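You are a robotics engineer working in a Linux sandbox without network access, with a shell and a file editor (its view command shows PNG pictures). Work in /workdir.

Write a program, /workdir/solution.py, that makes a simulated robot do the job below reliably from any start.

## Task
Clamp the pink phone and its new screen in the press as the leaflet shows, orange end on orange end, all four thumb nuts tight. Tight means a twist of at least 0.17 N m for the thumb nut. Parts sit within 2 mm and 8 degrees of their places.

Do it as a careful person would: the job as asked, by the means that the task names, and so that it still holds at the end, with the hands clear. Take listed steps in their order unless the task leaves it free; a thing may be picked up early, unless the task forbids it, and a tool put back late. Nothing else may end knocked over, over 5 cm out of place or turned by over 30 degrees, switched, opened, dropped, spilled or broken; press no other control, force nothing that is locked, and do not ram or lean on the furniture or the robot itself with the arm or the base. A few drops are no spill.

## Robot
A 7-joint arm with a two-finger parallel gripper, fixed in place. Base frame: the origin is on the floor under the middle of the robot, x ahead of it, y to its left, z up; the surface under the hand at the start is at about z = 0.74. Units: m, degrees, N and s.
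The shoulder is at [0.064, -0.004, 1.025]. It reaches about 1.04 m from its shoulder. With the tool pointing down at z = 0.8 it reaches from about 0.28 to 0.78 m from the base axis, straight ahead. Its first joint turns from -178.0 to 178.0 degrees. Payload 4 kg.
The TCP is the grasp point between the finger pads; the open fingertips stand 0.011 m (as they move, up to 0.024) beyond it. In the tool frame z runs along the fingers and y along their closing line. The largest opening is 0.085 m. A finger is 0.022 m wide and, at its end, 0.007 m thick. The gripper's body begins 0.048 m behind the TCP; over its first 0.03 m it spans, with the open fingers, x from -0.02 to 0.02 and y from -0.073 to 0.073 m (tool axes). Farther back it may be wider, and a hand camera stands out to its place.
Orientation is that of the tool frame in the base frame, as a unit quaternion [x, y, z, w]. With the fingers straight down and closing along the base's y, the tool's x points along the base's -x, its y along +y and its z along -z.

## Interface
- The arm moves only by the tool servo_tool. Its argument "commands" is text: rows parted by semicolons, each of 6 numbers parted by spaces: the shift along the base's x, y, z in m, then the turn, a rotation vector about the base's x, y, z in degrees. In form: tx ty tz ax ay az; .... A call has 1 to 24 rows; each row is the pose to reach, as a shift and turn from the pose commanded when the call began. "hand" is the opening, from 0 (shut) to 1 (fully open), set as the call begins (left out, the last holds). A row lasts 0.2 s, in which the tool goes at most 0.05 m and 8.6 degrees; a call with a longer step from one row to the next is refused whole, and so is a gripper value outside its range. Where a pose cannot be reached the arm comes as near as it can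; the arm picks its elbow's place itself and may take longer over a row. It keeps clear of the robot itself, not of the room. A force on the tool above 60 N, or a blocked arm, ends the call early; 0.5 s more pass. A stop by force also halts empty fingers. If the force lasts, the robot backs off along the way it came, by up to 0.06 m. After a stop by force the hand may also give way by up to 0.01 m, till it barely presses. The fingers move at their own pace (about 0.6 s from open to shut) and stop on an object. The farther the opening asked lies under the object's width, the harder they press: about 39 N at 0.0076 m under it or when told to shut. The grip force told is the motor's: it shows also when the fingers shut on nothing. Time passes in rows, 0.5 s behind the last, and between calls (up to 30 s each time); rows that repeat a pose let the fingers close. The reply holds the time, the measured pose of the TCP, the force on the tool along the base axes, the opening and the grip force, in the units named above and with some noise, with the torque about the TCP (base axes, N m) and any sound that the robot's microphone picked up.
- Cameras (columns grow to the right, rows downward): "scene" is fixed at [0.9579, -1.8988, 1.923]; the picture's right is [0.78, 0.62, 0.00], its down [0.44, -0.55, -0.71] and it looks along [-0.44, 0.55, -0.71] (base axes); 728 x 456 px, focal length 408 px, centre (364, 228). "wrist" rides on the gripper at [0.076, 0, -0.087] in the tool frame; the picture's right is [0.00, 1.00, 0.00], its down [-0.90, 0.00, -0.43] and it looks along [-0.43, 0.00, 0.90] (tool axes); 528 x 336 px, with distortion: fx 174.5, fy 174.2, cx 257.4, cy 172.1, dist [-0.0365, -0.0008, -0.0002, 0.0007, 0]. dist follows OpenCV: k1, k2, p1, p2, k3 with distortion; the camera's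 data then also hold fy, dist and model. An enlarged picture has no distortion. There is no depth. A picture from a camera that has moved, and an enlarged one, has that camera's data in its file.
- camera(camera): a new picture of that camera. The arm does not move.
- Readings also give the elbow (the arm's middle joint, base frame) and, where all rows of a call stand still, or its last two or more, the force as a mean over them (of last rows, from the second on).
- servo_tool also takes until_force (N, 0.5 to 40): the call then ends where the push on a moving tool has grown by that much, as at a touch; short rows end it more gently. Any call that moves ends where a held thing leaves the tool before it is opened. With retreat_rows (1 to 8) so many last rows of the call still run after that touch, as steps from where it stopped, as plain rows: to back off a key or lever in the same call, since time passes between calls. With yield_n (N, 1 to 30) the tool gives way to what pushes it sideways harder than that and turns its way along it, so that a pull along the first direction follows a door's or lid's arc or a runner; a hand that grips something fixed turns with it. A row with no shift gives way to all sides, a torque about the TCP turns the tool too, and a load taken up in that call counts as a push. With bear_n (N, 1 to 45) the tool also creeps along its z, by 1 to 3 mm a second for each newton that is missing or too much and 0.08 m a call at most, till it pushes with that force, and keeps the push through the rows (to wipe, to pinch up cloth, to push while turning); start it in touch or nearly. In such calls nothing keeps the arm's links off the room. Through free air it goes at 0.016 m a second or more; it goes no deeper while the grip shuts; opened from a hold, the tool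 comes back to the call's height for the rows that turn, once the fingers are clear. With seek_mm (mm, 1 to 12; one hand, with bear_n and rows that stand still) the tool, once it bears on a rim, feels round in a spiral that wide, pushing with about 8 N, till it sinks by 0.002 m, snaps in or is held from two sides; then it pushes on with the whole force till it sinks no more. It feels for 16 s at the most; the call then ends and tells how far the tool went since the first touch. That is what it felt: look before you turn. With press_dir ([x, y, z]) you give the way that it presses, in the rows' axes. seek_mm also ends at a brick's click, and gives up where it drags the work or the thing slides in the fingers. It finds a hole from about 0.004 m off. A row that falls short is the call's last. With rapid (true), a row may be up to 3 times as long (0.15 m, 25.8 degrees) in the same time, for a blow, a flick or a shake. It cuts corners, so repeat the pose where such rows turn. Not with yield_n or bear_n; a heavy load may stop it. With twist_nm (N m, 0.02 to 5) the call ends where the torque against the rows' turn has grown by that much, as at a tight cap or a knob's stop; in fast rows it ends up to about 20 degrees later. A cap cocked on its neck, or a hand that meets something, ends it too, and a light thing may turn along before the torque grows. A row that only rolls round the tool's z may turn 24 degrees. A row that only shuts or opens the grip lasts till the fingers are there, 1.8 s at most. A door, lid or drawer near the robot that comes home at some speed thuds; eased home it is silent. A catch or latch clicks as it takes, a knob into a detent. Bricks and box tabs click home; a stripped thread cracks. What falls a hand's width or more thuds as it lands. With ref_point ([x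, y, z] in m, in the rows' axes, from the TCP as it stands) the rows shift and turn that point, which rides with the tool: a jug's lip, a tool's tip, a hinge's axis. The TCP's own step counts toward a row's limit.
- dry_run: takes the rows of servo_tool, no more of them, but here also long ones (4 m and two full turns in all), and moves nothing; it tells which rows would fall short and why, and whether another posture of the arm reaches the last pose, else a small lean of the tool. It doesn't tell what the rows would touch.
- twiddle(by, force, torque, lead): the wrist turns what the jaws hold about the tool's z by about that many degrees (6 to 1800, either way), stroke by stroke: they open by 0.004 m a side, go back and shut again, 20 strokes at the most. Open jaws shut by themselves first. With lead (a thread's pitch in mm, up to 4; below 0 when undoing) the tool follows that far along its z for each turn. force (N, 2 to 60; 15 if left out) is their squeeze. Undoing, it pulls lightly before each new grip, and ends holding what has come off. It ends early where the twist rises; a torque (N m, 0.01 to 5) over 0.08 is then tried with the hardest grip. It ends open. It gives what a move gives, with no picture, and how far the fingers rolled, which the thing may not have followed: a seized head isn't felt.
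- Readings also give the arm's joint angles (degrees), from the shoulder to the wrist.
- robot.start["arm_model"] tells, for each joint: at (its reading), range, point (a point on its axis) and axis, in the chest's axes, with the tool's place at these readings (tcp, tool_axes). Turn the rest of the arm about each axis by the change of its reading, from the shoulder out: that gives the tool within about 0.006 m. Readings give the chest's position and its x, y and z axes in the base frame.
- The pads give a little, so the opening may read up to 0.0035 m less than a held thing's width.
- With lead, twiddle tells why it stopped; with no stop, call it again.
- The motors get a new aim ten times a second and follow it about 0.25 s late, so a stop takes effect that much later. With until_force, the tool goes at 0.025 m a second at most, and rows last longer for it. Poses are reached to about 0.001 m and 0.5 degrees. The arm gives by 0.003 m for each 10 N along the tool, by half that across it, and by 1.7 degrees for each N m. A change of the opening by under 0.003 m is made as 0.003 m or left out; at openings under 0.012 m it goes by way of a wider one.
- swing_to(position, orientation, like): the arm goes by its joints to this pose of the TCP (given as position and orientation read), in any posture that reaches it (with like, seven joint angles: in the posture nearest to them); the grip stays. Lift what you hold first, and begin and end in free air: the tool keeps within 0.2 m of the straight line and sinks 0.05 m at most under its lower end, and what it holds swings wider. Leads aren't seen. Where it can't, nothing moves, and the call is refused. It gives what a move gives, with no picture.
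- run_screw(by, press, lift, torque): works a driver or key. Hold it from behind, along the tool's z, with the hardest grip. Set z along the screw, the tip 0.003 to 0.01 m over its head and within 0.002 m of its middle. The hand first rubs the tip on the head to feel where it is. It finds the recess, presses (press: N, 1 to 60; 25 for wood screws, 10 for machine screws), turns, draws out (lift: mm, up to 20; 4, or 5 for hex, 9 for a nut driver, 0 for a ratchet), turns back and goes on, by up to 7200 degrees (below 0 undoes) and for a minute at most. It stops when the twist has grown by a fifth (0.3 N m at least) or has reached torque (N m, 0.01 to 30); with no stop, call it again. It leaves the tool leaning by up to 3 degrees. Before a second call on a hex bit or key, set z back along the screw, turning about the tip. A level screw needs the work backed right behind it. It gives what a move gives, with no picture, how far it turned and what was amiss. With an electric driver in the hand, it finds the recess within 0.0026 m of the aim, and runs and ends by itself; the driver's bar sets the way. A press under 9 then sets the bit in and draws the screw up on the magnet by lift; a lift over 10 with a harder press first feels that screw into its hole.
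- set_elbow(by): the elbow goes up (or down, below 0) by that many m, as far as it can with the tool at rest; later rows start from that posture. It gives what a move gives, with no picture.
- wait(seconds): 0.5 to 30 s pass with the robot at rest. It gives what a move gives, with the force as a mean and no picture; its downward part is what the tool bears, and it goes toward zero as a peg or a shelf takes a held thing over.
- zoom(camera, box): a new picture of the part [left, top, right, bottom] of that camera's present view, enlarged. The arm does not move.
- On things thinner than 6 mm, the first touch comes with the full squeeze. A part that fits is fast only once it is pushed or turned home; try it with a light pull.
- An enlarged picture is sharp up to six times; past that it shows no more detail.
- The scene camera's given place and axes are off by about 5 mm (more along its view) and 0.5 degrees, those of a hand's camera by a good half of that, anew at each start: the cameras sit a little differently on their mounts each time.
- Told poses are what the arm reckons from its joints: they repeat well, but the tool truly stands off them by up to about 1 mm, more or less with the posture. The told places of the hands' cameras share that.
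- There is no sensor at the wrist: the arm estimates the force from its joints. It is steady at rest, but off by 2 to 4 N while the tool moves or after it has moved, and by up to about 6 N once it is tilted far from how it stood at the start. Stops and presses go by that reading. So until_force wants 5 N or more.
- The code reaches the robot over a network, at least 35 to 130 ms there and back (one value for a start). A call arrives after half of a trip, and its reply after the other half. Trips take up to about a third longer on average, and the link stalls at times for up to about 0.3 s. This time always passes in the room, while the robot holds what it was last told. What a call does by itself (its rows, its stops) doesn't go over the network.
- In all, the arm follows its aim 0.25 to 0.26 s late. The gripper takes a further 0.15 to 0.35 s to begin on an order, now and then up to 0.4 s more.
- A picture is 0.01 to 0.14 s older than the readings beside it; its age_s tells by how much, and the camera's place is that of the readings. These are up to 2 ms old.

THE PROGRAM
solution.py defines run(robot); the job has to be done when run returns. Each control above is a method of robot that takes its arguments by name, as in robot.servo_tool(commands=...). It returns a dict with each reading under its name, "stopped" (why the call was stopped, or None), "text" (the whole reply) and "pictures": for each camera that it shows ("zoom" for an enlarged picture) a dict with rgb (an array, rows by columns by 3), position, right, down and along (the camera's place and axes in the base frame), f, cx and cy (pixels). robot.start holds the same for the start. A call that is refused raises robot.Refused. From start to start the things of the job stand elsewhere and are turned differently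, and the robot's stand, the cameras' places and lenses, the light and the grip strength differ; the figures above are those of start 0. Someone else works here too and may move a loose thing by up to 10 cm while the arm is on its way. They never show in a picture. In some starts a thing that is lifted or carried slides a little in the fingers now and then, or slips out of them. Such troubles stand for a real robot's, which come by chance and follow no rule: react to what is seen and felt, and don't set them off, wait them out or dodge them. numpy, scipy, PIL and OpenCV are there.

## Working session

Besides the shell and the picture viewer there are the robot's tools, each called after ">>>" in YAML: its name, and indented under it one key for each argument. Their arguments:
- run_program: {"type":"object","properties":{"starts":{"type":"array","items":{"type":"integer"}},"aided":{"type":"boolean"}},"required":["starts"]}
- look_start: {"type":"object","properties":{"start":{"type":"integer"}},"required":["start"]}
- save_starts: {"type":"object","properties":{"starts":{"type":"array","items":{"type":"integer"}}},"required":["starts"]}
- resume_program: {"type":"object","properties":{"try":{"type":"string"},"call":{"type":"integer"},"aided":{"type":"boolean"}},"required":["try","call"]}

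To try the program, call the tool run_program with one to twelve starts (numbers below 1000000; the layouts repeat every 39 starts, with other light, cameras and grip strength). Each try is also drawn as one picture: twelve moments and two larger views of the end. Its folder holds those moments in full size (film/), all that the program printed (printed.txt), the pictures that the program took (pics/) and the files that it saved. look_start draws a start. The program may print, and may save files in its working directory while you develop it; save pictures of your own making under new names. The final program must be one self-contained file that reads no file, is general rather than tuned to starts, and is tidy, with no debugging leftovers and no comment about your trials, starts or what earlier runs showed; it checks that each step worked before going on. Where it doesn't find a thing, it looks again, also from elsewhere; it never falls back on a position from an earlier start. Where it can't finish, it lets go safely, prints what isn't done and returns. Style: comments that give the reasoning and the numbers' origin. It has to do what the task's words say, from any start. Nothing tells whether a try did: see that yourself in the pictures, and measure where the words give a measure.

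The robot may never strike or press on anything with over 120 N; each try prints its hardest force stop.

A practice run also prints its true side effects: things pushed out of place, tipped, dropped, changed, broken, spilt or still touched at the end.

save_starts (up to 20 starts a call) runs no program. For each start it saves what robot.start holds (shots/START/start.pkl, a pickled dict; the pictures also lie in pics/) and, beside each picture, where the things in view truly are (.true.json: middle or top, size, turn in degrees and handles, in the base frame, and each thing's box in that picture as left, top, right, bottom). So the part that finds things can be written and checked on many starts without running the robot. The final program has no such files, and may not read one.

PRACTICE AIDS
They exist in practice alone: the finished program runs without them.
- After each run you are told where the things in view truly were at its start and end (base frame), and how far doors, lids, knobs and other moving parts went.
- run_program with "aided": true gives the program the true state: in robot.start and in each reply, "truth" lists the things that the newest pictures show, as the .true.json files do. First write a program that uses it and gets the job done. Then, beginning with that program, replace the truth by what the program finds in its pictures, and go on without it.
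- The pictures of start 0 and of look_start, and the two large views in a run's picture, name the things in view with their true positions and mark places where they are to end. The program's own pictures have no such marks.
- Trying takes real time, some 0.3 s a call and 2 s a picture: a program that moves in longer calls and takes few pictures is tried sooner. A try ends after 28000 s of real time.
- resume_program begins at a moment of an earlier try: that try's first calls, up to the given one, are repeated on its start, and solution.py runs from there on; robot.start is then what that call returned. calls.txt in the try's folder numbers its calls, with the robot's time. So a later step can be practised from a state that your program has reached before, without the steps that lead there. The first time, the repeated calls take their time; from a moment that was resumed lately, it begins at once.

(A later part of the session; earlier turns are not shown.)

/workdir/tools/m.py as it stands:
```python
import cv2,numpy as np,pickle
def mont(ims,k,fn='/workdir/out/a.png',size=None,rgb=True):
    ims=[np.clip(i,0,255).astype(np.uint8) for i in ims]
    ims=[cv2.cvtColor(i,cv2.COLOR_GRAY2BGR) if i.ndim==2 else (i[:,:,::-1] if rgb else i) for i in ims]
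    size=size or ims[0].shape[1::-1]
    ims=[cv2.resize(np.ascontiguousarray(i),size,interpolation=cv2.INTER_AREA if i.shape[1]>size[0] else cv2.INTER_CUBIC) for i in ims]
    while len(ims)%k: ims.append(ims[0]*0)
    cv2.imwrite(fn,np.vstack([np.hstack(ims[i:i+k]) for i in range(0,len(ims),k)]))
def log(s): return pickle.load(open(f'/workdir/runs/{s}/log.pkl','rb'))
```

View /workdir/out/a.png

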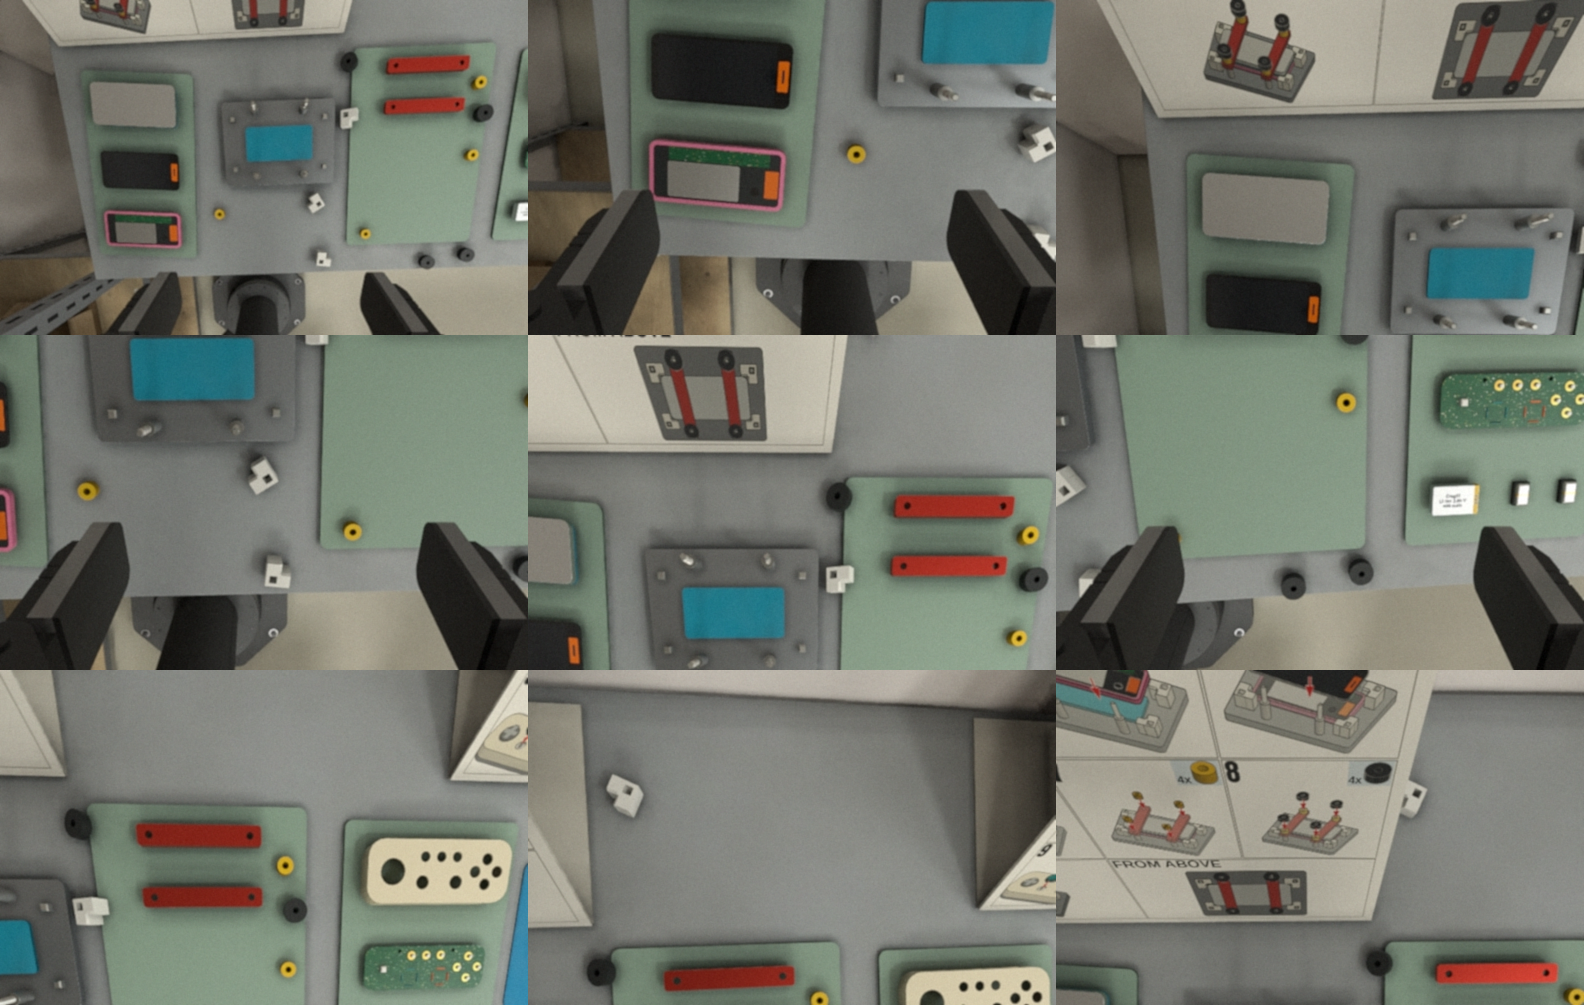

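View /workdir/out/b.png

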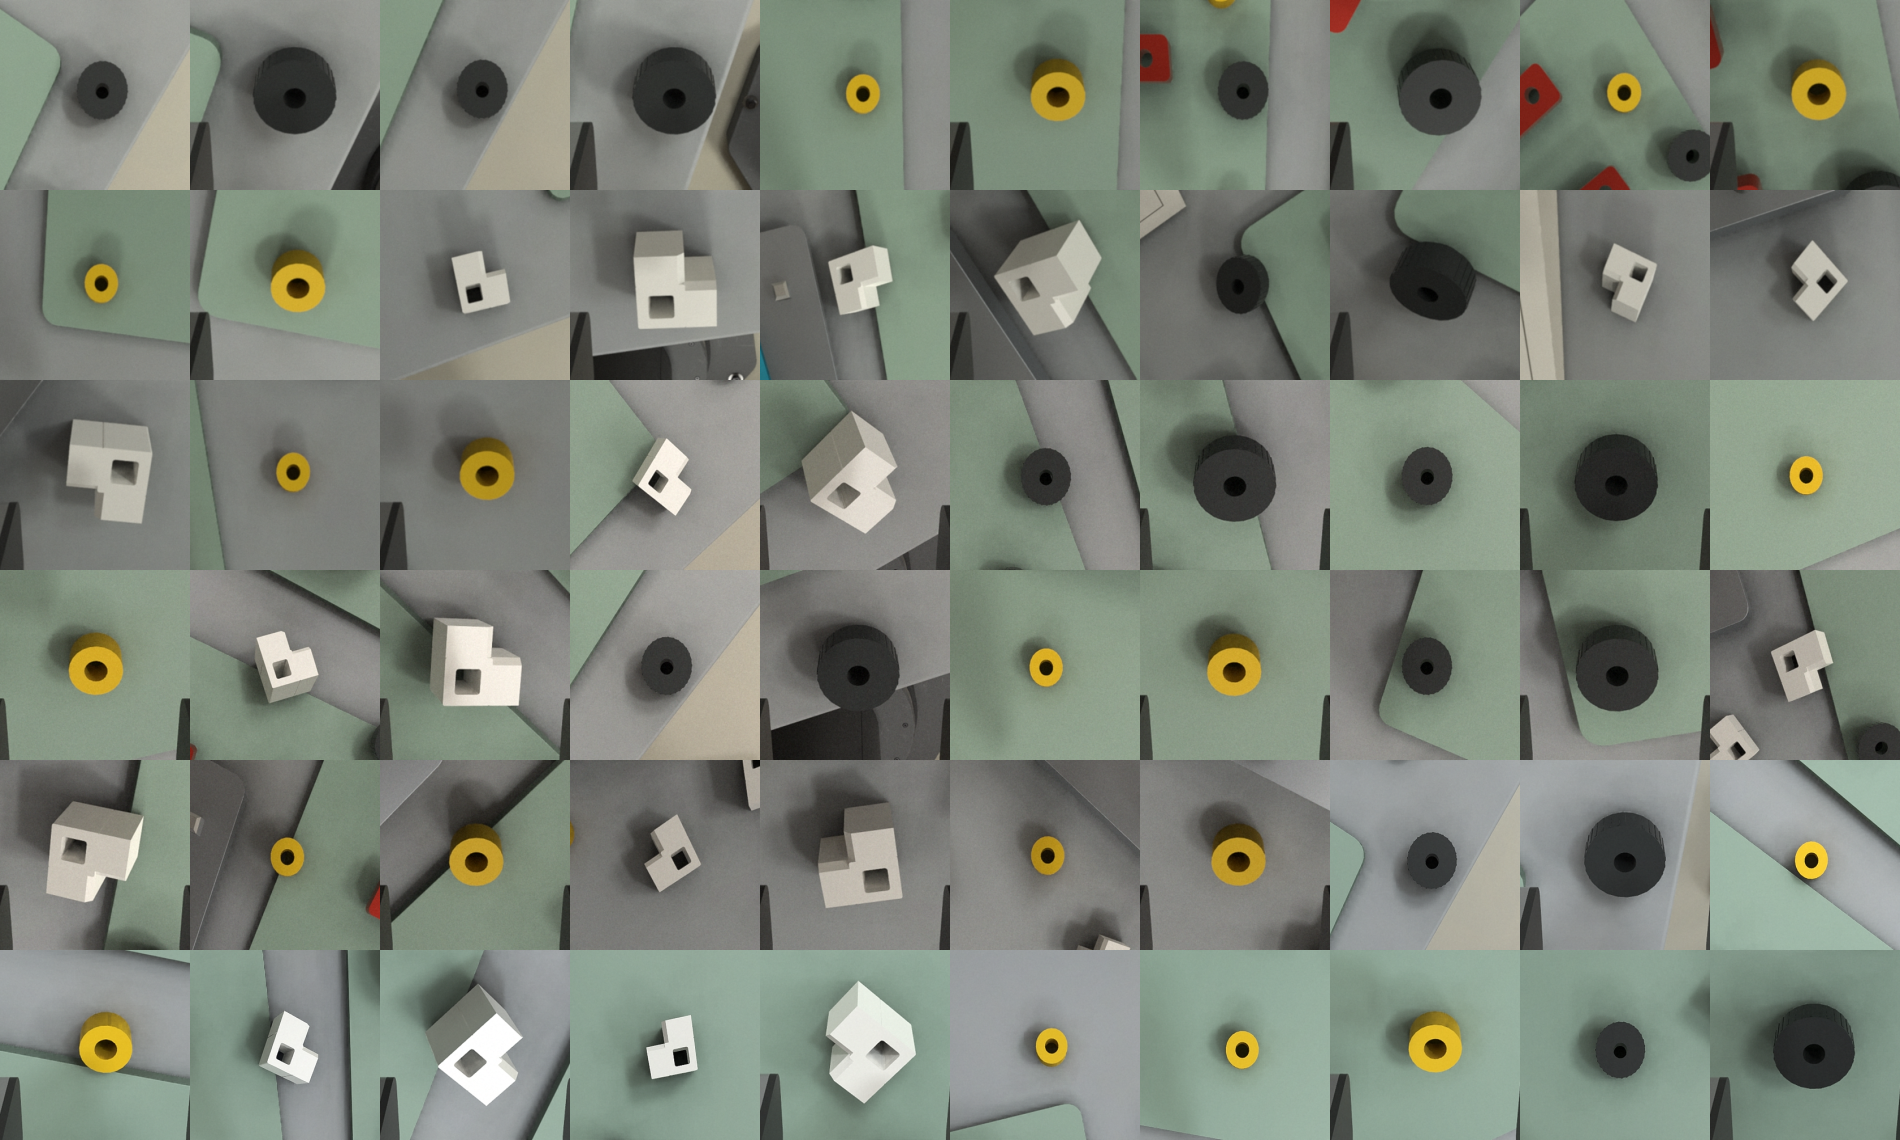

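```bash
cd /workdir; python3 - <<'E'
import sys; sys.path.insert(0,'tools')
from m import *
ims=[]
for f in ['phys0','phys1']:
    L=pickle.load(open(f'out/{f}.pkl','rb'))
    print([(i,l['tag'] if isinstance(l['tag'],str) else '?',l['pic']['f'].__round__(),round(l['w'],4)) for i,l in enumerate(L)])
    ims+=[l['pic']['rgb'] for l in L]
print(len(ims))
mont(ims[:64],8,'out/a.png',(248,158))
E
ls runs/009_start0 runs/008_start0; cat runs/009_start0/solution.py | tail -60
```

```text
[(0, 'side', 671, 0.0851), (1, 'pre block', 1038, 0.0367), (2, 'hand block', 947, 0.0229), (3, 'tgt', 724, 0.0229), (4, 'placed', 1001, 0.0324), (5, 'pre block', 1038, 0.0373), (6, 'hand block', 947, 0.0232), (7, 'tgt', 716, 0.0232), (8, 'placed', 997, 0.032), (9, 'pre block', 1038, 0.0373), (10, 'hand block', 947, 0.0229), (11, 'tgt', 706, 0.0229), (12, 'placed', 1003, 0.0324), (13, 'pre block', 1038, 0.0373), (14, 'hand block', 947, 0.0229), (15, 'tgt', 715, 0.0229), (16, 'placed', 1038, 0.0324), (17, 'pre phone', 368, 0.0724), (18, 'hand phone', 246, 0.058), (19, 'placed', 407, 0.0684), (20, 'pre screen', 366, 0.0724), (21, 'hand screen', 246, 0.0544), (22, 'placed', 407, 0.0684), (23, 'pre plate', 368, 0.0724), (24, 'hand plate', 246, 0.058), (25, 'placed', 407, 0.0688)]
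[(0, 'pre screen', 371, 0.0724), (1, 'hand screen', 311, 0.058), (2, 'placed', 404, 0.068), (3, 'pre plate', 368, 0.072), (4, 'hand plate', 311, 0.058), (5, 'placed', 407, 0.0688), (6, 'pre bar', 499, 0.0337), (7, 'hand bar', 340, 0.018), (8, 'placed', 423, 0.0301), (9, 'pre bar', 500, 0.034), (10, 'hand bar', 340, 0.018), (11, 'placed', 420, 0.0301), (12, 'pre buf', 1020, 0.0272), (13, 'hand buf', 947, 0.0148), (14, 'tgt', 743, 0.0148), (15, 'placed', 773, 0.0265), (16, 'pre buf', 1020, 0.0292), (17, 'hand buf', 947, 0.016), (18, 'tgt', 732, 0.016), (19, 'placed', 753, 0.0259), (20, 'pre buf', 1020, 0.0292), (21, 'hand buf', 947, 0.0157), (22, 'tgt', 743, 0.0157), (23, 'placed', 762, 0.0256), (24, 'pre buf', 1020, 0.0288), (25, 'hand buf', 947, 0.0151), (26, 'tgt', 743, 0.0151), (27, 'placed', 752, 0.0265), (28, 'pre nut', 1020, 0.0364), (29, 'hand nut', 947, 0.0232), (30, 'tgt', 681, 0.0232), (31, 'tw', 695, 0.0353), (32, 'tw', 695, 0.0353), (33, 'tw', 695, 0.0353), (34, 'tw', 695, 0.0353), (35, 'placed', 763, 0.0353), (36, 'pre nut', 1020, 0.0353), (37, 'hand nut', 947, 0.0239), (38, 'tgt', 681, 0.0239), (39, 'tw', 695, 0.0356), (40, 'tw', 695, 0.0356), (41, 'tw', 695, 0.0353), (42, 'tw', 695, 0.0353), (43, 'placed', 770, 0.0353)]
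70
runs/008_start0:
calls.txt
film
film.png
log.pkl
pics
printed.txt
solution.py

runs/009_start0:
calls.txt
film
film.png
log.pkl
pics
printed.txt
solution.py
        C=s.R.as_matrix()@s.C
        x,y,z=proj(dict(position=s.p+s.R.apply(s.cam),right=C[:,0],down=C[:,1],along=C[:,2],f=174.5,cx=257.4,cy=172.1),P)
        h=max(28,half/z*174.5); w=h*528/336
        o=s.r.zoom(camera='wrist',box=[int(max(0,x-w)),int(max(0,y-h)),int(min(528,x+w)),int(min(336,y+h))])
        s.log.append(dict(tag=tag,pic=o['pictures']['zoom'],p=s.p.copy(),q=s.R.as_quat(),j=s.last['joint angles'],w=s.last['grip_width'],truth=o.get('truth')))
        pickle.dump(s.log,open('log.pkl','wb'))
    def view(s,P,yaw,h,ang):
        # camera h above P, P seen at angle ang from straight down
        R=down(yaw); f=np.array([np.cos(np.radians(yaw)),np.sin(np.radians(yaw)),0])
        c=np.array(P)+[0,0,h]-f*h*np.tan(np.radians(ang))
        o=s.go(c-R.apply(s.cam),R,hold=2); print(np.round(s.p-(c-R.apply(s.cam)),4),o['joint angles'])
def tip(w): return .011+np.sqrt(.0575**2-(w/2-.0055)**2)-.044
def rz(a): return Rot.from_euler('z',a,degrees=True)
def run(robot):
    a=Arm(robot)
    def say(t,o): print(t,(o['stopped'] or '')[:40],o['position'],o['contact_force'],o['ft_torque'],o['grip_width'],o['gripper_force'],[l for l in o['text'].split('\n') if l.split(':')[0] not in o and 'as much as was asked' not in l],{k:v for k,v in o.items() if k not in robot.start and k not in('truth','joints allow a turn about the tool\'s z of')})
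    def grip(w):
        return a.take(robot.servo_tool(commands='0 0 0 0 0 0',hand=w/.085))
    def hand(tag,half=.022,dz=.017):
        a.zoom(a.p+a.R.apply([0,0,dz]),half,tag)
    def at(p,R):
        a.go(p,R); return a.go(p,R,hold=1)
    P=np.array([.43483,.4633,.754]); F=rz(-45)
    for name,c,dp,zt,y in (('screen',[.248,.604,.752],.002,.012,-43),('plate',[.311,.673,.752],0,.0146,-42)):
        c=np.array(c)
        a.go([*a.p[:2],.86]); a.go([*c[:2],.86],down(-45)); a.go([*c[:2],.83],down(y),hand=.072/.085); a.zoom(c,.08,'pre '+name)
        at(c+[0,0,tip(.058)-dp],down(y)); say('grip',grip(.054))
        a.go([*c[:2],.86]); a.go([*P[:2],.86],down(-45)); t=P+[0,0,zt]; at(t+[0,0,tip(.058)+.04],down(-45)); hand('hand '+name,.065); 
        at(t+[0,0,tip(.058)+.012],down(-45))
        o=a.go(a.p-[0,0,.018],step=.001,until_force=7); say('insert %.4f'%(t[2]+tip(.058)-dp),o)
        say('open',grip(.068)); a.go(a.p+[0,0,.08]); a.zoom(t,.08,'placed')
    for c,sx in (([.638,.3256,.752],-1),([.6768,.3644,.752],1)):
        c=np.array(c)
        a.go([*a.p[:2],.86]); a.go([*c[:2],.86],down(-45)); a.go([*c[:2],.83],down(-45),hand=.034/.085); a.zoom(c,.06,'pre bar')
        at(c+[0,0,tip(.018)+.001],down(-45)); say('grip',grip(.013))
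        t=P+F.apply([sx*.036,0,.0247])
        a.go([*c[:2],.87]); a.go([*t[:2],.87],down(-135)); at(t+[0,0,tip(.018)+.06],down(-135)); hand('hand bar',.06); 
        at(t+[0,0,tip(.018)+.03],down(-135))
        o=a.go(a.p-[0,0,.034],step=.0015,until_force=8); say('insert %.4f'%(t[2]+tip(.018)+.001),o)
        say('open',grip(.03)); a.go(a.p+[0,0,.08]); a.zoom(t,.08,'placed')
    for c,(sx,sy) in zip(([.459,.607,.74],[.492,.545,.74],[.529,.516,.74],[.493,.136,.74]),((1,1),(-1,1),(-1,-1),(1,-1))):
        c=np.array(c)
        a.go([*a.p[:2],.86]); a.go([*c[:2],.86],down(-135)); a.go([*c[:2],.82],down(-135),hand=.028/.085); a.zoom(c,.03,'pre buf')
        at(c+[0,0,tip(.016)+.0015],down(-135)); say('grip',grip(.012))
        t=P+F.apply([sx*.036,sy*.047,.0327])
        a.go([*c[:2],.86]); a.go([*t[:2],.86],down(-135)); at(t+[0,0,tip(.016)+.05],down(-135)); hand('hand buf',.022); a.zoom(t,.04,'tgt')
        at(t+[0,0,tip(.016)+.022],down(-135))
        o=a.go(a.p-[0,0,.024],step=.001,until_force=8); say('insert %.4f'%(t[2]+tip(.016)+.0015),o)
        say('open',grip(.026)); a.go(a.p+[0,0,.06]); a.zoom(t,.04,'placed')
    for c,(sx,sy) in zip(([.369,.367,.74],[.413,.345,.74]),((-1,-1),(1,-1))):
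        c=np.array(c)
        a.go([*a.p[:2],.87]); a.go([*c[:2],.87],down(-135)); a.go([*c[:2],.82],down(-45),hand=.036/.085); a.zoom(c,.03,'pre nut')
        at(c+[0,0,tip(.024)+.002],down(-45)); say('grip',grip(.019))
        t=P+F.apply([sx*.036,sy*.047,.0494])
        a.go([*c[:2],.87]); a.go([*t[:2],.87],down(-135)); at(t+[0,0,tip(.024)+.035],down(-135)); hand('hand nut',.022); a.zoom(t,.04,'tgt')
        at(t+[0,0,tip(.024)+.006],down(-135))
        o=a.go(a.p-[0,0,.015],step=.0007,until_force=6); say('insert, tip at %.4f'%(t[2]+tip(.024)+.002),o)
        for k in range(4):
            o=a.take(robot.twiddle(by=900,lead=1.0,torque=.22)); say('tw',o); hand('tw',.03)
        a.go(a.p+[0,0,.06]); a.zoom(t,.04,'placed')
```

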